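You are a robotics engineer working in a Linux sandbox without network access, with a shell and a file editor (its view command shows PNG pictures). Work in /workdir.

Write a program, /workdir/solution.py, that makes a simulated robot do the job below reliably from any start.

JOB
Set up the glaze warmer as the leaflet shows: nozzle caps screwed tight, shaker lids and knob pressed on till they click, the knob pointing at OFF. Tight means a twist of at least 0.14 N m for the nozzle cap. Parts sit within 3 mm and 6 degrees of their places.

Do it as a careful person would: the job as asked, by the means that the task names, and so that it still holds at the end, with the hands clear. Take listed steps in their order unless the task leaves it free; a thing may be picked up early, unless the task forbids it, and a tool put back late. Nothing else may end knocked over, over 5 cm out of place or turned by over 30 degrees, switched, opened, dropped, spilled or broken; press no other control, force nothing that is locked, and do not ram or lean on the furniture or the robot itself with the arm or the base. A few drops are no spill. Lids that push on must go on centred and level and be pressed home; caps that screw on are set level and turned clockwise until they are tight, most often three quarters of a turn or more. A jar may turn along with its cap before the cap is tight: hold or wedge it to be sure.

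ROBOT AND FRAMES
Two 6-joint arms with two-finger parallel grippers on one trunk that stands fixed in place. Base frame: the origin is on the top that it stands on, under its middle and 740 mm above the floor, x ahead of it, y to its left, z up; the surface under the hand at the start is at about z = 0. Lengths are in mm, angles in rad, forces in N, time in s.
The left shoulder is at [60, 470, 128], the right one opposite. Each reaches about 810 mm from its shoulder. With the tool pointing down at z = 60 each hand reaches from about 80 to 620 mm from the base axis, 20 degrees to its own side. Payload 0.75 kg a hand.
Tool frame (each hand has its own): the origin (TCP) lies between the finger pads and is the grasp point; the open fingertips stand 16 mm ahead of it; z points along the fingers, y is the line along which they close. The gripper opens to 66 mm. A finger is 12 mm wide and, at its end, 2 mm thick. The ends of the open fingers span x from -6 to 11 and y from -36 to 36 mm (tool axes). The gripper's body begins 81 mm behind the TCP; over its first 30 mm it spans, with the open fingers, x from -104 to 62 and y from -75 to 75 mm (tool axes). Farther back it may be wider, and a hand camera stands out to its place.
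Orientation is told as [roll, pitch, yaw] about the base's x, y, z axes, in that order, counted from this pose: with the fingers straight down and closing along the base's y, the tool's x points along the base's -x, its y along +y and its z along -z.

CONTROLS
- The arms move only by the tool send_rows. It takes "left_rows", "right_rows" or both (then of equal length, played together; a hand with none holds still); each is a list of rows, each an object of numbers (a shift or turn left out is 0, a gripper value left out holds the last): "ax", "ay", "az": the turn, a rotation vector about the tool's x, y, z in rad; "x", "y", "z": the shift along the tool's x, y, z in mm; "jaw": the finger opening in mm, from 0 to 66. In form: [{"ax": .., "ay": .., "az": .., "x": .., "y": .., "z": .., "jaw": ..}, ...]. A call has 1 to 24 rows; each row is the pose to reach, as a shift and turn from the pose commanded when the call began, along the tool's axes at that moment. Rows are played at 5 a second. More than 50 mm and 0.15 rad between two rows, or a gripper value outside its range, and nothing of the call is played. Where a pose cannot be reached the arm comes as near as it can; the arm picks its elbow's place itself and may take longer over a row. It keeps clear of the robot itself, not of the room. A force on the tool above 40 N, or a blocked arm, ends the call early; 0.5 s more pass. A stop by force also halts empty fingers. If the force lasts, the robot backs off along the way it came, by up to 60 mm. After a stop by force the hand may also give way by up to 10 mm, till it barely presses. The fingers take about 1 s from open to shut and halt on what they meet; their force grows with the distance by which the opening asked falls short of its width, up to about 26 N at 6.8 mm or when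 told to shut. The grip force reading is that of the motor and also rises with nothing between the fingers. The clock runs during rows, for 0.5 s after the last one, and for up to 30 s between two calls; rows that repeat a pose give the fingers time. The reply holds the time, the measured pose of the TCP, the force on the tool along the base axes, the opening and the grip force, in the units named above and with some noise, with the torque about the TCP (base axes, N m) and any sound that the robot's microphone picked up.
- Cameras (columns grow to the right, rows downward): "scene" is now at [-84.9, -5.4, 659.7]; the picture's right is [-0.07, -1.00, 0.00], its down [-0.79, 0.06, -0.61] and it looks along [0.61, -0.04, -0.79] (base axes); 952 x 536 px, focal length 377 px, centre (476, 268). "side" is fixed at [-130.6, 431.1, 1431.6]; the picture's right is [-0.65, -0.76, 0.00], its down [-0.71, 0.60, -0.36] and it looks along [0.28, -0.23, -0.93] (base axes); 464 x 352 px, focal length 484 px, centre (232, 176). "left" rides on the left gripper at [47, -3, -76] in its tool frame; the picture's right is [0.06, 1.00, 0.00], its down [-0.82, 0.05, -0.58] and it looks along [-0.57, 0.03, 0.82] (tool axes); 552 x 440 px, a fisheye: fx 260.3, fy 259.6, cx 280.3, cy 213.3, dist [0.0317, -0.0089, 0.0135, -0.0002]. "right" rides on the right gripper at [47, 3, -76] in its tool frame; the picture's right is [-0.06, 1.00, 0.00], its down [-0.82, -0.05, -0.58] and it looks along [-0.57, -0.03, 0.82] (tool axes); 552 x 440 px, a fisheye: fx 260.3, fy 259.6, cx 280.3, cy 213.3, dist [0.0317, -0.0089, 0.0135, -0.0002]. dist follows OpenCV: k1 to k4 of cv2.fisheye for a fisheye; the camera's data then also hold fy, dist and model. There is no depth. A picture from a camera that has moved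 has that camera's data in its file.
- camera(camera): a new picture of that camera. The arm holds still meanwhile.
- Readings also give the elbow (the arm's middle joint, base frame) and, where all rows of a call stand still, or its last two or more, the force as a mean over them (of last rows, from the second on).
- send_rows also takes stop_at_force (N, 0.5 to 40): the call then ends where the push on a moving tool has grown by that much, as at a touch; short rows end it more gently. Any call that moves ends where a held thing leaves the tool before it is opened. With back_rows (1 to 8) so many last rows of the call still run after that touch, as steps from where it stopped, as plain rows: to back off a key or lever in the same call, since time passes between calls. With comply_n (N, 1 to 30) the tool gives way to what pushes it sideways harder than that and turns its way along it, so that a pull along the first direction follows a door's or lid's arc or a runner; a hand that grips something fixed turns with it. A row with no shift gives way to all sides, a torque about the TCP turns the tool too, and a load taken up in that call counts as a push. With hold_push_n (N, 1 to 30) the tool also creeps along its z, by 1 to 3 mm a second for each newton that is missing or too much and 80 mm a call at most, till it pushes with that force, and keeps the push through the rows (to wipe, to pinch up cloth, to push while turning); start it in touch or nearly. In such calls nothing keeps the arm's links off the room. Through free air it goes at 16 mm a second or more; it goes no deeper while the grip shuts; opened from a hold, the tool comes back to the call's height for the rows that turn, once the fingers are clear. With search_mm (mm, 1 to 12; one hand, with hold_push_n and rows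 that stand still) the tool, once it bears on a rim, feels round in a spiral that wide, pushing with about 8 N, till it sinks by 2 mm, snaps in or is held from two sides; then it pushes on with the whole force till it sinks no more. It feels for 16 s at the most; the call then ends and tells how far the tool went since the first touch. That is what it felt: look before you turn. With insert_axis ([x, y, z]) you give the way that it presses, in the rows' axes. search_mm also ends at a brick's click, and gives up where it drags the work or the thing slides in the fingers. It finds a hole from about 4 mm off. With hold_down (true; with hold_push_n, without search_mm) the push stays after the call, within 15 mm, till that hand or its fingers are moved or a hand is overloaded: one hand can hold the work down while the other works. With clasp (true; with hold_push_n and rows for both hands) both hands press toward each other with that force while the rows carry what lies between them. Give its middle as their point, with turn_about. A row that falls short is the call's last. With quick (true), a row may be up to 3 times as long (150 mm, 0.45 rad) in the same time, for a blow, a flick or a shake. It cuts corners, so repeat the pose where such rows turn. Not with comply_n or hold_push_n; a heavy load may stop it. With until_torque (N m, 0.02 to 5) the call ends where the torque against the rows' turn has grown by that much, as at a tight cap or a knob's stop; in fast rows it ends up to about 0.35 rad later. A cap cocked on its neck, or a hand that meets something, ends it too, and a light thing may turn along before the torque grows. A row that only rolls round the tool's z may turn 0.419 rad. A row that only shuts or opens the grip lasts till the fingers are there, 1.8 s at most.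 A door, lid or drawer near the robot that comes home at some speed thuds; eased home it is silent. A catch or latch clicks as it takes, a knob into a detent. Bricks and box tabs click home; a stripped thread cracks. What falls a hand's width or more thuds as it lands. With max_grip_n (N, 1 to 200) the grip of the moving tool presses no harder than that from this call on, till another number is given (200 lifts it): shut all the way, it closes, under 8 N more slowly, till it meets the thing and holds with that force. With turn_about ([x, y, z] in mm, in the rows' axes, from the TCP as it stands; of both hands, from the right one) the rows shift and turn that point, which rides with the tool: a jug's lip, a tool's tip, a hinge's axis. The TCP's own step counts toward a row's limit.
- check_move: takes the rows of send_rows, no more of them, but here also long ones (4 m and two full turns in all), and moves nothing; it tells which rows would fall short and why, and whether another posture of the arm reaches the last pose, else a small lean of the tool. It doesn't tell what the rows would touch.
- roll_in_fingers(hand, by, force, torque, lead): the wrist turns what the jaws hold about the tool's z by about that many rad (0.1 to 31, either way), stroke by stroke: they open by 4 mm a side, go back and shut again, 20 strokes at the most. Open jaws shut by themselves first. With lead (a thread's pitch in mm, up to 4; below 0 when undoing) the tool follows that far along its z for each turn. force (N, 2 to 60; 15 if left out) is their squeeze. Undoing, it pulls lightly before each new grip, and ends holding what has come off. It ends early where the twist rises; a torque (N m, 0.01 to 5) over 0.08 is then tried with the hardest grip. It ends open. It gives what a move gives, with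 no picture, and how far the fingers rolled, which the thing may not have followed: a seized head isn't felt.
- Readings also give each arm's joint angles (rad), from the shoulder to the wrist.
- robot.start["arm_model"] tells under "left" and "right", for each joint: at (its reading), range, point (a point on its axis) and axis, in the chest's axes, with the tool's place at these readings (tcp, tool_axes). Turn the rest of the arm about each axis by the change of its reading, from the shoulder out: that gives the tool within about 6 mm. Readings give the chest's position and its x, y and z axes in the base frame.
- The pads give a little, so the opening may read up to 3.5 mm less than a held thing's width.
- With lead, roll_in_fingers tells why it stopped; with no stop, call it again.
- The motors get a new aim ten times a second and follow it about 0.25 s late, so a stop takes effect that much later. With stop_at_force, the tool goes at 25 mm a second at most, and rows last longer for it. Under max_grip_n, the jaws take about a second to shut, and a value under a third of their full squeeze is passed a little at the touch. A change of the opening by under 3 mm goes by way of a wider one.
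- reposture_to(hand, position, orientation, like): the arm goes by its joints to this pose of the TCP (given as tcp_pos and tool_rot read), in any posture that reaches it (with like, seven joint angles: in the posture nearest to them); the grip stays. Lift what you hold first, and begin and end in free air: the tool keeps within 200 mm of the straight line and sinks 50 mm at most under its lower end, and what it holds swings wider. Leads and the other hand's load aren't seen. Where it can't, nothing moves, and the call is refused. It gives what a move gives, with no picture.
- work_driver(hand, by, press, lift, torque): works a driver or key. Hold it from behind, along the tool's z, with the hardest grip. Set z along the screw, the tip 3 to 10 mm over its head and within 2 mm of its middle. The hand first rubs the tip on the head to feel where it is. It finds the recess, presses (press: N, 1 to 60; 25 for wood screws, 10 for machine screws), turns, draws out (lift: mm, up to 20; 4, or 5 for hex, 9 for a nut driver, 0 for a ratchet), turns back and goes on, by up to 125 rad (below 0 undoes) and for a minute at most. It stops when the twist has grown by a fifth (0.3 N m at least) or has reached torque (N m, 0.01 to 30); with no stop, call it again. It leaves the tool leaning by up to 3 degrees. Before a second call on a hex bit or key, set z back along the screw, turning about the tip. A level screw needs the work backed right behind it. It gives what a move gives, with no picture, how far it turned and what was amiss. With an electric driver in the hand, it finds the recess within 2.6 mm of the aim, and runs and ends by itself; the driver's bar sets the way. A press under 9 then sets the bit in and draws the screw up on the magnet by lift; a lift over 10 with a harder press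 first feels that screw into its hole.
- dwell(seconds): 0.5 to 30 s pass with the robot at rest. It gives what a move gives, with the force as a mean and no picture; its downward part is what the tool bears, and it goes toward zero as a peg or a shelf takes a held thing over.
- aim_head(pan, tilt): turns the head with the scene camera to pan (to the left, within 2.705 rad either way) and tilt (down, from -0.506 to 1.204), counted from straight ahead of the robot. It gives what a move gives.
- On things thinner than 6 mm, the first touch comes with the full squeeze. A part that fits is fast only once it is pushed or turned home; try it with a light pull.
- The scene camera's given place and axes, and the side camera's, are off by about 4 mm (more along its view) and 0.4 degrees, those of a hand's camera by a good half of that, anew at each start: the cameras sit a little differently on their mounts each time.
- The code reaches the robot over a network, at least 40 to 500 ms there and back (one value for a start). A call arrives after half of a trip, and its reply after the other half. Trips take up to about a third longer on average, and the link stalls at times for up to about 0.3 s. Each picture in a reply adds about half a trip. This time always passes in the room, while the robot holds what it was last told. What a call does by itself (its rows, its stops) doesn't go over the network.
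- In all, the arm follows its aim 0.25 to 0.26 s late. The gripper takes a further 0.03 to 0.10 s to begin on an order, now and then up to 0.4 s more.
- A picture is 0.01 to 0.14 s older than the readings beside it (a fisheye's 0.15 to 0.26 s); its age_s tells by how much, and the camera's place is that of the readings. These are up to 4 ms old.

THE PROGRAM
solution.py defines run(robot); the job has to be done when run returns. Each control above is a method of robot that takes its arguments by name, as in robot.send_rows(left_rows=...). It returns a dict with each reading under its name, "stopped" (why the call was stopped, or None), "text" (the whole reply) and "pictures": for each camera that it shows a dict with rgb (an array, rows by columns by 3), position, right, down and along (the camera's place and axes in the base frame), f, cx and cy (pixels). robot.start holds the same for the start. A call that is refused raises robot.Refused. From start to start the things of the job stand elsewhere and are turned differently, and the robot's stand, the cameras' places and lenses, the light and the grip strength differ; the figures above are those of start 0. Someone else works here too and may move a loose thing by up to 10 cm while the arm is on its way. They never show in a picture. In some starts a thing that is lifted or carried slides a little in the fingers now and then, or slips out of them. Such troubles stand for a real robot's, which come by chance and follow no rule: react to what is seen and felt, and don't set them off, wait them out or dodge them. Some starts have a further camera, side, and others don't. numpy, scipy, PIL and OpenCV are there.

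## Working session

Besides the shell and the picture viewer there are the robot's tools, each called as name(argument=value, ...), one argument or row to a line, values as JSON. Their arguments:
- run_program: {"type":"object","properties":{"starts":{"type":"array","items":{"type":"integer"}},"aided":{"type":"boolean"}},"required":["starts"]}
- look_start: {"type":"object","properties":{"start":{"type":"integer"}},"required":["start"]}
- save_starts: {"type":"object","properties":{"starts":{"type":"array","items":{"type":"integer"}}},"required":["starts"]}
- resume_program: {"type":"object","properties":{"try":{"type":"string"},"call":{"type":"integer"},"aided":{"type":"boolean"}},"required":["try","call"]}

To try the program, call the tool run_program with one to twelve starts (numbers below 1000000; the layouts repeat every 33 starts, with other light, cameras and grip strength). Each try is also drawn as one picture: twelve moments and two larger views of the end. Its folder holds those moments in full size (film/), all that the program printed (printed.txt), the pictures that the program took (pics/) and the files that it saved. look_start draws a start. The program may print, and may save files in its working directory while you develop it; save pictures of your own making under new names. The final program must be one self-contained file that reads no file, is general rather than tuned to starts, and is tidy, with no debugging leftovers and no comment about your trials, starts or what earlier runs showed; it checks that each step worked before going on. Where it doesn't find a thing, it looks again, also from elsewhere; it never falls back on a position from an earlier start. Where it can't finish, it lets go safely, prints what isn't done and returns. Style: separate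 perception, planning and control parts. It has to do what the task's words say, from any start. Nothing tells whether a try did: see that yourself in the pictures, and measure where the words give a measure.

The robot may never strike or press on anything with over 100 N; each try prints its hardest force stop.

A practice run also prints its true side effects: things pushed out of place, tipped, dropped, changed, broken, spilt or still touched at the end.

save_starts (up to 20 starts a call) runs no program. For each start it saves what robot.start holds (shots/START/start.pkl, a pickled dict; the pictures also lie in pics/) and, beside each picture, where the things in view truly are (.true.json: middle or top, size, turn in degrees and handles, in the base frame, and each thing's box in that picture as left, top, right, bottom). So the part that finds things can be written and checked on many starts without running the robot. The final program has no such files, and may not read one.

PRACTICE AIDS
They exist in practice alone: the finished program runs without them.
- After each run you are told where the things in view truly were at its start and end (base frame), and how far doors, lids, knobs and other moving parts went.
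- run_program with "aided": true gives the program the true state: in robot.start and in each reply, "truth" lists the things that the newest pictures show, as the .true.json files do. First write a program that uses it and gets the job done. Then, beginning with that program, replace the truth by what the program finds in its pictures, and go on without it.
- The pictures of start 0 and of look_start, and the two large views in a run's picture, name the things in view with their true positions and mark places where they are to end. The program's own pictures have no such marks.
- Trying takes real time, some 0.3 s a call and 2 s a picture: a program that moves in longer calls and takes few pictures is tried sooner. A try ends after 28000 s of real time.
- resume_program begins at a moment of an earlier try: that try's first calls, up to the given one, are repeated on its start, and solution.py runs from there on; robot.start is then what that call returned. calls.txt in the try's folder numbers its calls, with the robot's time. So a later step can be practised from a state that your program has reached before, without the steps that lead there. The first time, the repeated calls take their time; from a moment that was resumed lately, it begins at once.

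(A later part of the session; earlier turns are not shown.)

```bash
cd /workdir && sed -n '60,243p' src/b_models.py
```

```text
    return place @ pose(about(2, spin if kind.folds == ROUND else spin - wrapped(spin, 2 * np.pi / kind.folds)))


ROUND = 24
LEANS = (0, 15, 30, 45, 60, 75, 90, 110, 130)

INSERT = Kind(
    "water insert",
    [lathe([(0, 0, PAN), (4, 0, PAN, 107.5, 34), *arc(3, 59.6, 1, 0, 180, PAN, 107.5, 34), (0, 4, PAN, 107.5, 34),
            (0, 4, PAN)], steps=2, pitch=4.1),
     *[lathe([(1.5, 59.6, PAN, 15.9, 0), *arc(0, 84.5, 1.5, 0, 90, PAN, 15.9, 0)], (0, y, 0), 2) for y in (-36.2, 36.2)]],
    PAN, [(-111.5, 111.5, -38, 38, 0, 52, 0), (-111.5, 111.5, 35.5, 38, 0, 61, 0), (-111.5, 111.5, -38, -35.5, 0, 61, 0),
          (-111.5, -109, -38, 38, 0, 61, 0), (109, 111.5, -38, 38, 0, 61, 0), (-17.5, 17.5, 34.5, 38, 0, 86, 0),
          (-17.5, 17.5, -38, -34.5, 0, 86, 0)], folds=2,
    grips=grips((0, 36.2, 72), 4, (0, 180), (0, 12, 24)))

WELLS = (-74.8, -15, 44.9)
PLATE = Kind(
    "well plate",
    [blocks([(1, -107.4, 107.4, -33.2, 33.2, 0, 3.8), (0, 85.7, 91.7, -3, 3, 0, 3.8)]
            + [(0, x - 21.7, x + 21.7, -21.7, 21.7, 0, 3.8) for x in WELLS]
            + [(1, x - 2.5, x + 2.5, -17.5, 17.5, 0, 22) for x in (-45, 15)], BLACK, 4.1)],
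    BLACK, [(-108, 108, -34, 34, 0, 4, 0), (-48, -42, -18, 18, 0, 22, 0), (12, 18, -18, 18, 0, 22, 0)],
    grips=grips((15, 0, 14), 5, (90, 270), (0, 12, 24)) + grips((-45, 0, 14), 5, (90, 270), (0, 12, 24), 2))


def bottle(name, colour):
    profile = [(0, 0, colour), (9.6, 0, colour, 11.4, 11.4), (9.6, 83.5, WHITE, 11.4, 11.4), (9.6, 92, WHITE, 11.4, 11.4),
               (11, 99, WHITE, 8.2, 8.2), (15, 103, WHITE), (15.8, 106, WHITE), (11.9, 106, WHITE),
               *arc(10.6, 116.7, 1.3, 0, 180, WHITE), (9.3, 114.6, colour), (0, 114.6, colour)]
    return Kind(f"{name} bottle", [lathe(profile, steps=5)], colour,
                [(-21, 21, -21, 21, 0, 102, 9), (-13, 13, -13, 13, 0, 118, 13)], folds=4, rests=((0, 0), (90, 0)),
                grips=side_on(grips((0, 0, 84), 42, (0,), LEANS[:3]) + grips((0, 0, 68), 42, (0,), LEANS[2:]), 2)
                + grips((0, 0, 42), 42, (0,), LEANS[4:]) + grips((0, 0, 25), 42, (0,), LEANS[4:], 4)
                + grips((0, 0, 11), 42, (0,), LEANS[6:], 8))


def shaker(name, colour):
    profile = [(0, 0, colour), (19.95, 0, colour), (19.95, 44.5, WHITE), (19.95, 51.7, WHITE), (17.9, 51.7, WHITE),
               *arc(16.9, 59, 1, 0, 180, WHITE), (15.9, 54, colour), (0, 54, colour)]
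    end_to_end = [Grip(turned_about(grip.pose, np.pi / 2 * X, 30 * Z), grip.width, 16) for grip in grips(30 * Z, 60, (0, 180), (0,))]
    return Kind(f"{name} shaker", [lathe(profile)], colour, [(-20, 20, -20, 20, 0, 60, 20)], folds=ROUND,
                rests=((0, 0), (90, 0)), grips=side_on(grips((0, 0, 36), 40, (0,), LEANS), 2) + end_to_end)


BOTTLES = [bottle("chocolate", BROWN), bottle("strawberry", PINK), bottle("pandan", GREEN)]
SHAKERS = [shaker("red", RED), shaker("yellow", YELLOW), shaker("blue", BLUE)]

CAP_GRIP = (0, 0, 10), 32.6
CAP = Kind(
    "nozzle cap",
    [lathe([(r, z, WHITE) for r, z in
            ((0, 14), (13.5, 14), (13.5, 0), (16.2, 0), (15.9, 15.8), (6, 16.1), (2, 42), (0, 42))])],
    WHITE, [(-16.5, 16.5, -16.5, 16.5, 0, 17, 16.5), (-5, 5, -5, 5, 0, 42, 5)], folds=ROUND,
    rests=((0, 0), (90, 0), (117, 0)), grips=grips(*CAP_GRIP, (0,), LEANS + (7,)), squat=True)

LID = Kind(
    "shaker lid",
    [lathe([(r, z, STEEL) for r, z in ((0, 0), (21.5, 0), (21.5, 13.1), (16.5, 16), (0, 16))], steps=8)],
    STEEL, [(-21.5, 21.5, -21.5, 21.5, 0, 16, 21.5)], folds=ROUND,
    grips=grips((0, 0, 8), 43, (0,), LEANS[:4]), squat=True)
# The lid's top has one hole in the middle and two rings of holes round it.
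LID_TOP, HOLE_PITCH = 16.0, 6.0

THERMOMETER = Kind(
    "thermometer",
    [lathe([(r, z, STEEL) for r, z in
            ((0, 0), (1.2, 0), (2.4, 12), (2.4, 42), (7, 42), (7, 66.5), (16.2, 66.5), (16.2, 77), (0, 77))], steps=6)],
    STEEL, [(-16.5, 16.5, -16.5, 16.5, 66, 77, 16.5), (-7, 7, -7, 7, 42, 66, 7), (-3, 3, -3, 3, 0, 42, 3)],
    folds=ROUND, rests=((77.3, 0),), grips=side_on(grips((0, 0, 71.5), 33, (0,), LEANS + (38,)), 6, 35 * DEG)
    + grips((0, 0, 52), 14, (0,), LEANS[3:], 12) + grips((0, 0, 34), 5, (0,), LEANS[4:], 18))

KNOB = Kind(
    "heat knob",
    [lathe([(0, 0, BLACK), (16, 0, BLACK), (16, 5.2, BLACK), (0, 5.2, BLACK)]),
     hull([(x, y, z) for x, y in ((-15.2, -6), (-15.2, 6), (9.2, -6), (9.2, 6), (18.4, 0)) for z in (5.2, 21)], BLACK),
     patch(1.5, 16, -1.7, 1.7, 21.2, WHITE)],
    BLACK, [(-16, 16, -16, 16, 0, 6, 16), (-15, 19, -6.5, 6.5, 0, 21, 3)], rests=((0, 0), (121, 90), (121, -90)),
    grips=grips((0, 0, 14), 12.4, (0, 180), LEANS[:6])
    + grips((0.5, 0, 6), 33.5, (55, 72, 90, 108, 125, -55, -72, -90, -108, -125), LEANS[4:] + (150,), 2),
    squat=True)

PRESSED = (LID, KNOB)

BOARD_TOP, DECK_TOP, WARMER_TOP = 12.0, 44.0, 92.0
RINGS = [(-53.2, y, DECK_TOP) for y in (98.2, 38.2, -21.8)]
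SHAFT = (-44.1, -92, DECK_TOP)

WARMER = Kind(
    "warmer",
    [blocks([(1, -89.6, 89.6, -134, 134, BOARD_TOP, DECK_TOP), (1, -5.2, 89.6, -134, 134, BOARD_TOP, WARMER_TOP - 0.3),
             (0, 3.2, 81, -113.4, 113.4, 34, WARMER_TOP - 0.3)], CREAM, 4),
     *[lathe([(24.6, 0, kind.colour), (24.6, 11, kind.colour), (20.7, 11, kind.colour), (20.7, 0, kind.colour)], place)
       for place, kind in zip(RINGS, SHAKERS)],
     *[Solid([[(-5.4, y + 15, 80.3), (-5.4, y - 15, 80.3), (-5.4, y - 15, 87.5), (-5.4, y + 15, 87.5)]], kind.colour)
       for y, kind in zip((75, 15, -45), BOTTLES)],
     patch(-85.9, -9.5, -126.5, -57, DECK_TOP + 0.3, BLACK),
     lathe([(7.9, 0, STEEL), (7.9, 1.6, STEEL), (2.4, 1.6, STEEL), (2.4, 12.2, STEEL), (0, 12.2, STEEL)], SHAFT, 4),
     lathe([(10, 0, WOOD, 144.7, 409.6), (10, BOARD_TOP, WOOD, 144.7, 409.6), (0, BOARD_TOP, WOOD)], (50, 0, 0), 3, 7.3),
     lathe([(12, BOARD_TOP, WOOD), (12, 58, WOOD), (3.5, 58, BLACK), (0, 58, BLACK)], (170, -330, 0), 5)],
    CREAM, [(-105, 205, -420, 420, 0, BOARD_TOP, 10), (20, 70, 190, 380, 0, 20, 0), (-90, 90, -135, 135, 0, DECK_TOP, 0),
            (-6, 90, -135, 135, 0, WARMER_TOP, 0), (158, 182, -342, -318, 0, 58, 12), (-47, -41, -95, -89, 0, 56, 3),
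            *[(x - 24.5, x + 24.5, y - 24.5, y + 24.5, 0, z + 11, 24.5) for x, y, z in RINGS]])
GROUND_BOXES = 4

LEAFLET = Kind(
    "leaflet", [hull([(x, y, z) for y in (-211, 211) for x, z in ((0, 0), (0, 304), (2, 0), (2, 304))], UNKNOWN, 6.1)],
    UNKNOWN, [(0, 160, -212, 212, 0, 305, 0)])
LEAFLET_POSE = pose(turn(Y * 0.5), (219, 0, 0))

# The table top, the wall to the left of the warmer and the wall behind it, in the warmer's frame.
TABLE_TOP = patch(-700, 420, -1200, 625, 0, TABLE, 500)
ROOM_BOUNDS = np.array([(-2e3, 2e3, -2e3, 2e3, -500, 0, 0), (-2e3, 2e3, 617, 2e3, 0, 2e3, 0), (415, 2e3, -2e3, 2e3, 0, 2e3, 0)])

# The finger on the tool's +y side, with y counted from its pad, as two convex pieces.
FINGER = [np.array([(8.6, 0, 16.5), (-1.2, 0, 16.5), (8.6, 2.2, 16.5), (-1.2, 2.2, 16.5),
                    (-27.5, 7.3, -55), (-21, 23, -55), (19, 23.3, -34), (19, 5, -34)]),
          np.array([(x, y, z) for y in (6, 25.5) for x, z in ((20, -36), (28, -47), (29, -55), (21, -82), (-17, -82), (-17, -55))])]
FINGER_SOLIDS = [hull(points, BLACK, 6) for points in FINGER]
# Pieces of a finger's silhouette in its hand's camera, each with the finger on its right.
FINGER_LINES = np.array([[(14.7, 14.8, -13.4), (9.4, 3.9, 12.6)], [(6.2, 0, 16.6), (1.2, 0, 16.6)],
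                         [(-3.3, 0.6, 10.8), (-25, 6.6, -48.2)]])
# Boxes round the rest of the gripper in the tool's frame: rail, camera, bracket and motor.
GRIPPER_BOXES = [(-32, 32, -75, 75, -125, -81), (33, 62, -17, 17, -110, -66), (-104, -30, -30, 30, -150, -88),
                 (-40, 40, -42, 42, -215, -120)]
# Upright cylinders round the arms' feet and the head's mast: x, y, radius and height.
ROBOT_POSTS = [(60, 470, 110, 22), (60, -470, 110, 22), (60, 470, 75, 160), (60, -470, 75, 160),
               (-80, 470, 95, 75), (-80, -470, 95, 75), (0, 0, 52, 45), (-10, 0, 28, 140), (-40, 0, 30, 280)]
MAST = (-45, 0, 45, 720)
# Balls (x, y, z and radius, each also mirrored in y) by which the robot keeps a gripper off its own arm's
# foot: on a finger, with y counted from its pad, on the gripper's body, and round the waist's axis.
FINGER_BALLS = np.array([(3, 1, 1, 9), (-21, 20, -36, 3), (19, 19, -43, 6), (1, 2, -31, 17)])
BODY_BALLS = np.array([(-2, 51, -88, 27), (-49, 14, -101, 20), (50, 0, -80, 12)])
FOOT_BALLS = np.array([(-12, 60, 64, 54), (63, 29, 61, 51), (48, 46, 59, 53), (-33, 46, 56, 64)])


class Chain:
    """The kinematics of one arm: waist, shoulder, elbow, forearm roll, wrist pitch and wrist roll."""
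    UPPER, CRANK, FORE, HAND = 305.85, 0.19595, 300.0, 199.74
    LOW = np.array([-2.9, -1.7, 0.45, -2.6, 0.25, -2.94])
    HIGH = np.array([2.9, 1.2, 2.9, 2.6, 2.16, 2.94])

    def __init__(self, shoulder):
        self.shoulder = np.asarray(shoulder, float)
        self.sense = -np.sign(self.shoulder[1])

    def links(self, joints):
        """The tool's pose, the joints' axes, and a point on each axis."""
        waist, shoulder, elbow, roll, pitch, wrist = np.moveaxis(joints, -1, 0)
        base = about(2, self.sense * waist)
        forearm = base @ about(1, shoulder + elbow) @ about(2, self.sense * roll)
        tool = forearm @ about(1, pitch) @ about(2, self.sense * wrist)
        middle = self.shoulder + self.UPPER * (base @ about(1, shoulder + self.CRANK))[..., 2]
        end = middle + self.FORE * forearm[..., 2]
        axes = [self.sense * base[..., 2], base[..., 1], base[..., 1],
                self.sense * forearm[..., 2], forearm[..., 1], self.sense * tool[..., 2]]
        start = np.broadcast_to(self.shoulder, end.shape)
        return pose(tool, end + self.HAND * tool[..., 2]), np.stack(axes, -2), np.stack([start, start, middle, end, end, end], -2)

    def forward(self, joints):
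        return self.links(joints)[0]

    def jacobian(self, joints, point=None):
        """The twist about `point` (or the tool's origin) per radian of each joint."""
        tool, axes, places = self.links(joints)
        return np.c_[axes, cross(axes, (tool[:3, 3] if point is None else point) - places)].T

    def solve(self, tools):
        """Joint angles for tool poses.  Out of reach, the elbow's angle falls below its range."""
        reach = tools[..., :3, 3] - self.HAND * tools[..., :3, 2] - self.shoulder
        span = length(reach)
        waist = np.arctan2(reach[..., 1], reach[..., 0])
        bend = np.arccos(np.clip((span ** 2 - self.UPPER ** 2 - self.FORE ** 2) / (2 * self.UPPER * self.FORE), -1, 1))
        lean = np.arccos(reach[..., 2] / span) - np.arctan2(self.FORE * np.sin(bend), self.UPPER + self.FORE * np.cos(bend))
        rest = np.swapaxes(about(2, waist) @ about(1, lean + bend), -1, -2) @ tools[..., :3, :3]
        beyond = np.maximum(span - self.UPPER - self.FORE, 0) / 100
        return np.stack([self.sense * waist, lean - self.CRANK, bend + self.CRANK - beyond,
                         self.sense * np.arctan2(rest[..., 1, 2], rest[..., 0, 2]),
                         np.arccos(np.clip(rest[..., 2, 2], -1, 1)),
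                         self.sense * np.arctan2(rest[..., 2, 1], -rest[..., 2, 0])], axis=-1)

    def slack(self, joints):
        """How far the joints are from their nearest limit; negative beyond it."""
        return np.minimum(joints - self.LOW, self.HIGH - joints).min(-1)
```

```bash
cd /workdir && awk '$1>=90 && $1<=102' runs/013_start51/notes.txt | cut -c1-260; awk '$1>=156 && $1<=178' runs/013_start51/notes.txt | grep -v look | cut -c1-220; cat dev/view.py | head -40
```

```text
90 175    look r [ 0.2 -0.3 -0.0  0.9  0.1 -0.7] sd [0.0 0.0 0.0 0.1 0.1 0.1] warm0.86 ther0.77 well0.79 nozz0.92 heatnan pand0.89 
90 175    pic 32 thermometer true [ 43.0 -87.0  87.0] tilt 0 yaw 65.0 est-true [ 0.3  0.2 -0.9] tilt 0.2
90 175  confirm 0.77 0.76 [-0.0 -0.2  0.8 -2.0  0.1 -0.4] [-0.9  3.3  0.0 -7.0 -1.5  0.4]
90 175 SEATED thermometer
90 175  cant chocolate bottle -0.42
90 175  cant chocolate bottle -0.25
90 175 PLAN chocolate bottle left [151.7 281.7  21.0] cost 15.0 lean 20 20 [119.0 315.4  20.9]
90 175  route right gap 25.0 top 369
91 183   mv r 14 dq [-1006.3  -429.0  -383.3   448.0  1019.1  -740.5] miss [ 6.3 -1.5 -3.6 -4.3 -1.2  7.1] lead [ -8.4 -19.8 -14.6   1.7   2.1  -4.3] ---++- free F9
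91 183  route left gap 25.0 top 371
92 186   mv l 13 dq [ 820.2  230.0  792.7  196.1 -457.4  532.1] miss [-2.1  2.7  0.3 -5.6 -4.5  1.1] lead [ 5.0  3.5 -1.5  3.9  1.0  4.8] ++++-+ free F8
93 186    look l [-0.1  0.9  0.0  1.7  0.4  2.9] sd [0.2 0.2 0.1 0.7 1.2 0.2] warmnan choc0.84 pand0.95 stra0.82 
93 186    pic 33 chocolate bottle true [-201.0  335.0   21.0] tilt 90 yaw -12.0 est-true [-0.9  0.3 -0.1] tilt 89.9
94 188   mv l 6 dq [  74.2   97.2  164.9   39.3 -273.9    4.8] miss [-0.8  0.0 -0.4  0.5 -1.6 -0.5] lead [ 5.7  2.6 -1.0  1.2  0.7  1.4] ++++-0 free F7
95 188    look l [-0.3 -0.1 -0.2 -1.7  0.2  0.6] sd [0.3 0.2 0.2 0.6 1.3 0.2] warm0.83 choc0.89 
95 188    pic 34 chocolate bottle true [-201.0  335.0   21.0] tilt 90 yaw -12.0 est-true [-1.5  0.6  0.1] tilt 89.8
95 188   steer [ 0.4  0.3 -0.0  0.4  0.9 -0.9]
96 191  gap 41.5 42.0
96 191  route left gap 1.7 top 46
97 194   mv l 11 dq [ 104.7 -146.2   57.5  212.5 -214.7  938.0] miss [ 1.4 -3.3 -0.7 -2.5  1.8 -1.6] lead [  4.1 -23.6  -0.3   3.8  -1.6   6.8] +-++-+ free F13
98 194    load 0.89 [-0.3  0.2  0.2 -0.2 -0.1 -0.3] 0.88 [-0.2  0.2  0.3 -0.2 -0.1 -0.3]
98 194    look l [-0.4  3.2 -0.2  4.8  0.0  6.2] sd [0.5 0.4 0.3 1.0 2.9 0.9] warm0.92 
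98 194    pic 35 chocolate bottle true [-210.0  261.0   40.0] tilt 90 yaw -46.0 est-true [-1.3 -1.6  8.8] tilt 87.3
98 194   steer [  0.6  -3.3   0.8   0.1   0.9 -22.0]
99 196   mv l 5 dq [  52.3   52.2   49.3  -19.8 -147.1   36.4] miss [ -1.3 -11.7  -7.4   3.7  12.1   6.5] lead [ -0.7  17.0   7.0  -0.2 -13.5  -4.6] -+++-- free F28
100 197 PRINT stopped in row 3 (left hand): the force on the tool passed its limit at 40 N (the readings are from after the 
100 197 PLAN chocolate bottle left [489.0 460.0  21.0] cost 0.3 lean 22 19 [109.5 239.7  48.8]
100 197  route left gap 25.0 top 372
156 296    pic 52 chocolate bottle true [44.0 76.0 97.0] tilt 0 yaw 180.0 est-true [ 0.2 -0.3  1.1] tilt 0.3
156 296  confirm 0.83 0.82 [ 0.2 -0.1 -0.0  0.1 -0.5 -0.1] [ 0.5 -0.0  0.0  0.0 -0.2 -0.4]
156 296 SEATED chocolate bottle
156 296  cant strawberry bottle 0.25
156 296 PLAN strawberry bottle left [151.7 281.7  21.0] cost 21.1 lean 14 0 [216.1 512.3  21.0]
156 296  route left gap 25.0 top 199
157 304   mv l 18 dq [-1060.9  -895.8  1547.6    -4.4  -379.7  -980.2] miss [ 3.7  3.3 -0.1 -0.9 -5.3  2.6] lead [-2.0 -0.7  0.3 -1.0  0.7  0.7] 0++--0 free F6
158 304    pic 53 strawberry bottle true [-104.0  528.0   21.0] tilt 90 yaw 4.0 est-true [-0.1  1.3  0.3] tilt 89.8
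159 306   mv l 6 dq [   5.9   75.2  185.4    4.3 -283.1   15.1] miss [ 4.6 -2.6 -1.7 -1.4  1.0  4.4] lead [-2.5  1.5  1.9  5.5 -2.3 -1.1] +++0-+ free F8
160 306    pic 54 strawberry bottle true [-104.0  528.0   21.0] tilt 90 yaw 4.0 est-true [0.1 2.3 0.3] tilt 89.7
160 306   steer [ 0.3  0.7 -0.2  0.8  0.3 -0.9]
161 308  gap 44.5 42.0
163 312   mv l 5 dq [ -13.2 -104.0 -131.0    6.5  230.1  -17.0] miss [ -5.8 -11.0  -0.6   3.6  -0.9 -10.9] lead [  0.9 -19.4 -11.5   0.9   6.2   4.4] ---++- free F8
163 312 PRINT the fingers missed the strawberry bottle
163 312  cant strawberry bottle 0.25
163 312 PLAN strawberry bottle left [151.7 281.7  21.0] cost 21.6 lean 14 0 [215.7 511.0  21.3]
163 312  route left gap 25.0 top 91
164 317   mv l 3 dq [ 11.6  17.1 -36.1  -8.8  44.7  12.1] miss [ 0.6  4.9  1.0 -3.0 -0.2 -0.3] lead [  0.6   2.1 -12.5  -0.1   6.3   1.9] ++--++ free F9
165 317    pic 55 strawberry bottle true [-105.0  528.0   21.0] tilt 90 yaw 4.0 est-true [-0.1  1.2  0.4] tilt 89.7
166 319   mv l 6 dq [  15.1  102.1  161.4   -3.4 -264.8   23.1] miss [ 1.0 -2.5 -0.8 -2.2 -1.2  0.4] lead [-0.4  3.9  2.3  0.6 -0.4  1.4] +++0-+ free F8
167 319    pic 56 strawberry bottle true [-105.0  528.0   21.0] tilt 90 yaw 4.0 est-true [0.0 2.2 0.5] tilt 89.6
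167 319   steer [-0.0  0.3 -0.1 -0.6  0.5 -0.7]
168 321  gap 45.2 42.0
170 324   mv l 5 dq [ -11.3 -101.8 -131.1    8.0  228.5  -16.1] miss [-2.1  2.6 -0.1  2.0 -0.2 -6.4] lead [ -1.5 -22.3 -11.8   0.8   6.7   3.4] ---++- free F10
170 324 PRINT the fingers missed the strawberry bottle
170 324  cant strawberry bottle -0.25
170 324 PLAN strawberry bottle left [169.0 160.0  21.0] cost 23.8 lean 25 20 [214.6 510.9  21.5]
170 324  route left gap 23.1 top 89
172 334   mv l 27 dq [ 351.9   65.7  -44.7 -233.3   97.4 3627.2] miss [ 0.9  4.4 -0.9 -0.3  2.1  1.8] lead [  0.2  -2.2 -10.5  -2.9   4.6   2.6] ++--++ free F8
173 334    pic 57 strawberry bottle true [-105.0  528.0   21.0] tilt 90 yaw 4.0 est-true [-0.1  2.1  0.4] tilt 89.6
174 336   mv l 6 dq [ -88.1   96.1  157.2  -38.0 -261.4   -5.3] miss [ 4.0 -3.1  0.8 -2.9 -0.2  5.1] lead [-6.0  0.3  2.2 -0.1 -1.4 -1.7] -++--0 free F7
175 336    pic 58 strawberry bottle true [-105.0  528.0   21.0] tilt 90 yaw 5.0 est-true [-0.2  1.7  0.4] tilt 89.6
175 336   steer [-0.2  0.6  0.1 -0.4 -1.4 -0.6]
176 338  gap 43.2 42.0
176 338  route left gap 25.0 top 205
178 349   mv l 46 dq [ 1022.1   283.3  -466.6   623.0    -5.5 -4170.4] miss [-6.7  0.0  0.9  2.1  3.7 -1.4] lead [ 6.1 -3.7  1.4  1.2 -5.1  0.3] ++++-- free F5
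"""python3 dev/view.py run call[,call..] [crop x0,y0,x1,y1] [scale] [raw]"""
import sys; sys.path.insert(0,'/workdir/dev')
from lib import *
import functools
@functools.cache
def load_run(run):
    d,=glob.glob(f'/workdir/runs/{run.split("_")[0]}_start{run.split("_")[1]}'); log,sn=pickle.load(open(d+'/log.pkl','rb'))
    files=sorted(f for f in glob.glob(d+'/pics/*.png') if '/000_' not in f)
    return d,log,{s['n']:s for s in sn},files
def snap(run,n):
    d,log,sn,files=load_run(run); s=sn[n]; data=dict(log[n][2]['pictures'][s['cam']]); data['rgb']=cv2.imread(files[s['npic']-1])[...,::-1].copy()
    p=Picture(data); p.pose=s['pose']; p.doubt=s['doubt']
    kinds=(INSERT, PLATE, *BOTTLES, *SHAKERS, KNOB, THERMOMETER, *[CAP, LID] * 3)
    parts=[Thing(k,q[0]) for k,q in zip(kinds,s['parts'])]
    for t,q in zip(parts,s['parts']): t.known,t.seated=q[1:3]
    return p,s,parts,Thing(WARMER,s['warmer'])
if __name__=='__main__':
    a=sys.argv; crop=[int(x) for x in a[3].split(',')] if len(a)>3 and a[3]!='-' else [0,0,552,440]; sc=float(a[4]) if len(a)>4 else 1; mode=a[5] if len(a)>5 else 'd'
    ims=[]
    for n in a[2].split(','):
        run=a[1]
        if ':' in n: run,n=n.split(':')
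        p,s,parts,w=snap(run,int(n))
        for m in mode:
            im=draw(p,[w]+[t for t in parts if t.known] if m=='d' else [],sc); im=im[int(crop[1]*sc):int(crop[3]*sc),int(crop[0]*sc):int(crop[2]*sc)].copy(); cv2.putText(im,n,(4,16),0,.55,(0,255,255),2); ims.append(im)
    k=max(1,min(len(ims),1700//ims[0].shape[1])); ims+=[ims[0]*0]*(-len(ims)%k)
    cv2.imwrite('/workdir/v/a.png',np.vstack([np.hstack(ims[i:i+k]) for i in range(0,len(ims),k)]))
```

```bash
cd /workdir && awk '$1>=112 && $1<=132' runs/013_start60/notes.txt | grep -v cant| cut -c1-300
```

```text
112 228    look l [-0.1  0.0  0.0  0.1  0.1 -0.0] sd [0.0 0.0 0.0 0.2 0.1 0.1] warm0.80 choc0.76 well0.80 ther0.74 heat0.75 red 0.80 shaknan nozz0.80 
112 228    pic 42 chocolate bottle true [43.0 76.0 97.0] tilt 0 yaw 90.0 est-true [-0.3 -0.3  1.1] tilt 0.5
112 228  confirm 0.76 0.76 [ 0.4 -0.2 -0.4  0.7  0.3  0.1] [ 0.9 -0.9 -0.6  1.8  1.2  0.6]
112 228 SEATED chocolate bottle
112 228 PLAN strawberry bottle left [450.0 500.0   0.0] cost 32.3 lean 38 60 [ 71.7 323.0  21.1]
112 228  route left gap 25.0 top 229
113 237   mv l 18 dq [ 894.5 -328.5 1002.1 -251.3  -40.1 -283.3] miss [ 2.8  1.5 -2.9  0.5  0.3  5.5] lead [-3.4  2.1  2.1  0.7 -3.5 -2.2] -+++-+ free F7
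114 237    look l [ 0.2  0.3 -0.4  0.5 -4.4  3.6] sd [0.2 0.2 0.1 0.9 1.2 0.4] warm0.83 stra0.95 pand0.97 
114 237    pic 43 strawberry bottle true [-202.0  299.0   21.0] tilt 90 yaw -169.0 est-true [-1.2  1.3  0.3] tilt 89.8
115 239 PRINT stopped in row 6 (left hand): the force on the tool passed its limit at 47 N (the readings are from after the 
115 239 PLAN strawberry bottle left [110.0 180.0   0.0] cost 40.2 lean 38 60 [ 71.4 324.5  21.3]
115 239  route left gap 5.3 top 78
117 245   mv l 5 dq [ -15.1  -64.2 -105.3   -2.5  132.8  -34.5] miss [-2.7 -3.5 -3.8 -2.7 -2.8 -5.5] lead [ -0.4 -26.2 -11.2  -0.9   3.5   1.2] ---0+- free F8
118 245    look l [-0.2  0.0 -0.2  0.0  1.1  0.3] sd [0.1 0.2 0.1 0.6 0.9 0.3] warm0.84 stra0.95 pand0.96 
118 245    pic 44 strawberry bottle true [-198.0  297.0   21.0] tilt 90 yaw -169.0 est-true [-1.4  1.3  0.6] tilt 89.6
119 247 PRINT stopped in row 6 (left hand): the force on the tool passed its limit at 42 N (the readings are from after the 
119 247 PLAN strawberry bottle left [450.0 500.0   0.0] cost 35.0 lean 37 60 [ 75.2 322.6  21.6]
119 247  route left gap 7.0 top 78
121 252   mv l 5 dq [  94.9  -16.6 -156.8   65.4  167.4   31.9] miss [-0.2 -4.3  3.5 -2.0 -3.3  1.5] lead [  2.8 -23.2 -15.3   2.7   6.4   0.7] +--+++ free F10
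122 252    look l [-0.0  0.1 -0.0  0.0  0.3  0.3] sd [0.2 0.2 0.1 0.6 0.8 0.3] warm0.87 stra0.95 pand0.98 
122 252    pic 45 strawberry bottle true [-194.0  294.0   21.0] tilt 90 yaw -167.0 est-true [-1.1  2.1  0.8] tilt 89.5
123 256   mv l 6 dq [ -95.7   65.2  166.4  -49.2 -231.8    9.1] miss [-3.3  3.1 -4.5 -0.5  4.2 -2.9] lead [ 1.8  1.6  5.6 -2.2 -5.2  4.2] -++--+ free F11
124 256    look l [ 0.4  1.1  0.0  2.7 -1.5 -0.4] sd [0.2 0.1 0.1 0.4 0.8 0.2] warm0.86 stra0.72 pand0.96 
124 256    pic 46 strawberry bottle true [-190.0  293.0   21.0] tilt 90 yaw -75.0 est-true [-0.9  2.2  1.0] tilt 89.4
124 256   steer [-0.6 -1.0  2.6  2.6  1.7 -0.7]
125 257 PRINT stopped in row 4 (left hand): the held thing left the tool; the commanded pose is now the measured one
125 257 PLAN strawberry bottle left [270.0 500.0   0.0] cost 25.8 lean 32 60 [ 83.6 319.4  22.0]
125 257  route left gap 11.1 top 88
128 272   mv l 28 dq [ 208.2 -150.4 -128.3   26.1  182.1 3232.7] miss [ 3.1 -0.3 -0.9  2.9 -4.2  1.5] lead [  0.5 -22.3 -11.8  -0.7   0.6   2.1] +--+-+ free F9
129 272    look l [-0.1 -0.6 -0.1 -2.2 -3.9  1.1] sd [0.1 0.1 0.2 0.4 1.1 0.3] warm0.79 stra0.90 pand0.82 
129 272    pic 47 strawberry bottle true [-188.0  293.0   21.0] tilt 90 yaw -158.0 est-true [-1.4 -0.8  0.7] tilt 89.7
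130 275   mv l 6 dq [-138.8   88.4  158.5  -20.5 -233.8   49.2] miss [ 2.3  2.4 -0.3 -2.3 -0.3  0.6] lead [-2.8  0.8  5.5 -1.7 -1.1  1.9] -++--+ free F7
131 275    look l [ 0.1 -0.2  0.3  2.1 -0.2 -1.1] sd [0.1 0.1 0.3 0.6 1.1 0.2] warmnan stra0.79 pand0.87 
131 275    pic 48 strawberry bottle true [-188.0  293.0   21.0] tilt 90 yaw -158.0 est-true [ 0.6 -0.6  0.5] tilt 90.0
131 275   steer [0.0 0.0 0.4 0.2 0.1 0.4]
132 277  gap 43.1 42.0
132 277  route left gap 25.0 top 180
```

```bash
cd /workdir && OMP_NUM_THREADS=1 python3 dev/view.py 013_51 98,160,013_60:114,013_60:124,013_60:131,013_51:175 - 1 d
```

```text
(no output)
```

View /workdir/v/a.png

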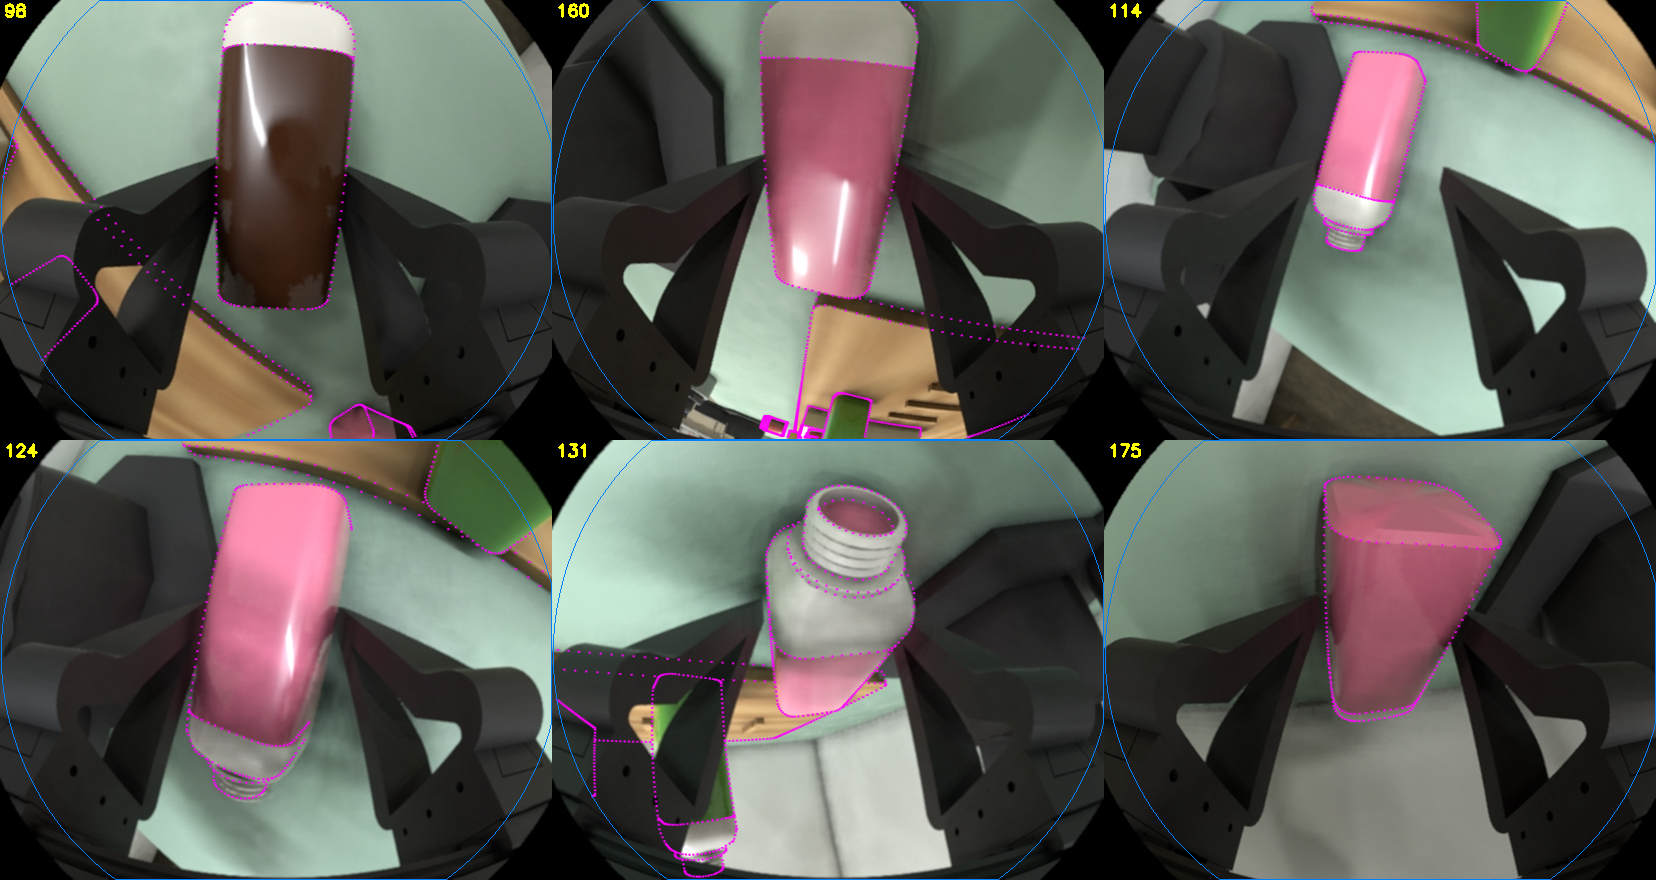

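```bash
cd /workdir && for s in 44 35 62 47 59; do echo == $s; grep -E -B1 "PRINT" <(grep -E "PLAN|PRINT|TEXT|MISSED| gap|PECK" runs/013_start$s/notes.txt) | cut -c1-250 | head -30; done; awk '$1>=553 && $1<=561' runs/013_start64/notes.txt | cut -c1-200
```

```text
== 44
136 296  gap 41.7 42.0
136 296 PRINT in mount <run_path>.Setback: the left arm finds no free way
136 296 PRINT the left arm finds no free way
136 296 PLAN strawberry bottle left final cost 1.7 lean 14 15 [118.2 225.6  59.4]
136 296 PRINT in mount <run_path>.Setback: the left arm finds no free way
136 296 PRINT the left arm finds no free way
136 296 PLAN strawberry bottle left final cost 1.9 lean 14 15 [118.2 225.6  59.4]
136 296 PRINT in mount <run_path>.Setback: the left arm finds no free way
136 296 PRINT the left arm finds no free way
--
382 767  gap 63.3 60.0
384 771 PRINT the fingers missed the yellow shaker
--
389 783  gap 63.5 60.0
391 786 PRINT the fingers missed the yellow shaker
--
397 802  gap 63.3 60.0
399 804 PRINT the fingers missed the yellow shaker
--
543 1091  route right gap 25.0 top 369
545 1100 PRINT The glaze warmer is set up.
545 1100 PRINT real 2505 waiting 2160 calls 545 pics 160 clock 1099.6
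== 35
500 873  route right gap 25.0 top 245
509 887 PRINT in mount <run_path>.Setback: the shaker lid has slid in the fingers
509 887 PRINT the shaker lid has slid in the fingers
--
550 942  route right gap 25.0 top 193
559 955 PRINT in mount <run_path>.Setback: the shaker lid has slid in the fingers
559 955 PRINT the shaker lid has slid in the fingers
--
617 1033 TEXT send_rows right hand out of reach, approached as far as the arm can: row 1 (row 1: the arm can't take that pose from this posture; short by 0.0 mm and 0.07 rad)
617 1033 PRINT a pose was out of reach
621 1037  route right gap 25.0 top 369
622 1042 PRINT The glaze warmer is set up.
622 1042 PRINT real 2658 waiting 2269 calls 622 pics 183 clock 1041.6
== 62
39 98  PECK water insert 0 -9.9 -3.9
47 107 PRINT in mount <run_path>.Setback: the water insert has slid in the fingers
47 107 PRINT the water insert has slid in the fingers
--
397 694  PECK red shaker 0 -3.4 -3.3
406 703 PRINT in mount <run_path>.Setback: the red shaker sticks on its way in
406 703 PRINT the red shaker sticks on its way in
--
570 969  route right gap 25.0 top 369
571 974 PRINT The glaze warmer is set up.
571 974 PRINT real 2348 waiting 1906 calls 571 pics 173 clock 974.0
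== 47
31 94  route left gap 25.0 top 241
32 97 PRINT in mount <run_path>.Setback: stopped in row 9 (left hand): the held thing left the tool; the commanded pose is now the measured one
32 97 PRINT stopped in row 9 (left hand): the held thing left the tool; the commanded pose is now the measured one
--
381 799  PECK red shaker 4 -3.0 -2.9
390 812 PRINT in mount <run_path>.Setback: the red shaker sticks on its way in
--
471 972  route right gap 25.0 top 237
480 990 PRINT in mount <run_path>.Setback: the shaker lid has slid in the fingers
480 990 PRINT the shaker lid has slid in the fingers
--
560 1142  route right gap 25.0 top 369
562 1150 PRINT The glaze warmer is set up.
562 1150 PRINT real 2604 waiting 2292 calls 562 pics 167 clock 1150.4
== 59
39 97  PECK water insert 0 -16.6 -9.5
49 108 PRINT in mount <run_path>.Setback: the water insert sticks on its way in
--
67 137  PECK well plate 0 -11.6 -10.8
74 149 PRINT in mount <run_path>.Setback: the well plate has slid in the fingers
74 149 PRINT the well plate has slid in the fingers
--
182 340    MISSED nozzle cap refound [ 439.2 -104.9   33.0] focus
182 340 PRINT the nozzle cap isn't where it was
--
478 870  route right gap 25.0 top 369
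480 879 PRINT The glaze warmer is set up.
480 879 PRINT real 2268 waiting 1835 calls 480 pics 148 clock 878.6
553 1022    look r [-0.1 -0.3 -0.1 -0.7 -0.8  1.3] sd [0.1 0.1 0.0 0.5 0.2 0.3] warm0.84 heat0.89 nozz0.03 
553 1022    look r [-0.1 -0.3 -0.1 -0.9 -0.8  1.4] sd [0.1 0.1 0.0 0.4 0.2 0.2] warm0.84 heat0.90 
553 1022    reversed heat knob 0.90 0.66
553 1022    MISSED nozzle cap lost [ 529.6 -206.3   37.6] 
553 1022    pic 167 heat knob true [ 170.0 -165.0   23.0] tilt 0 yaw -8.0 est-true [-0.4 -0.4 -0.6] tilt 0.3
554 1024   mv r 6 dq [  -1.4   36.8  169.1    1.0 -200.9    6.6] miss [  1.7  -2.4 -13.8   2.3   9.5   2.3] lead [-3.0 -9.4  9.3  3.2 -9.7  1.1] 0++0-+ free F5
555 1024    look r [-0.3  0.1 -0.3  0.9 -1.3 -2.1] sd [0.2 0.2 0.1 0.4 0.4 0.3] warm0.97 heat0.87 nozz0.09 
555 1024    look r [-0.3  0.0 -0.3  0.9 -1.2 -2.2] sd [0.2 0.2 0.1 0.4 0.4 0.3] warm0.97 heat0.87 
555 1024    reversed heat knob 0.87 0.66
555 1024    pic 168 heat knob true [ 170.0 -165.0   23.0] tilt 0 yaw -8.0 est-true [ 0.2 -2.3 -0.7] tilt 0.3
555 1024   steer [ 0.0  0.1  0.5 -1.1 -2.4 -3.5]
556 1026   mv r 4 dq [ -2.7  -6.6  24.0   1.5 -15.7 -12.6] miss [ 2.5  6.8 -5.9  2.2 -3.4 -0.5] lead [ -0.5 -12.2   3.9   3.6   0.5  -5.3] ++++-- free F6
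556 1026   steer [-0.2  0.0 -0.1 -0.2 -2.4  2.0]
557 1027   mv r 5 dq [-2.5 -6.8  5.9 -2.2  3.4  0.5] miss [ 0.2  5.4  5.9 -2.5 -1.9 -1.7] lead [ -0.2 -13.3  -7.2   6.3   0.9  -3.7] ++++-- free F13
558 1029  gap 30.9 12.4
560 1032   mv r 5 dq [  -1.4  -33.4 -117.3   -1.5  150.2    2.0] miss [ 1.8 10.5  0.7 -2.2  0.7  3.9] lead [ -4.5 -52.2 -16.2   2.2   5.9  -2.8] 0--0+0 free F8
560 1032 PRINT the fingers missed the heat knob
560 1032 PLAN heat knob right final cost 0.3 lean 0 0 [ 490.1 -133.5   22.3]
560 1032  route right gap 25.0 top 99
561 1033   mv r 4 dq [ -2.2 -17.4 -36.2  -1.4  32.4  -2.9] miss [ 0.8 -1.2 -1.5  0.8  4.1  3.3] lead [ -3.9 -50.2 -14.1  -0.7   1.6  -7.7] 0--0+0 free F9
```

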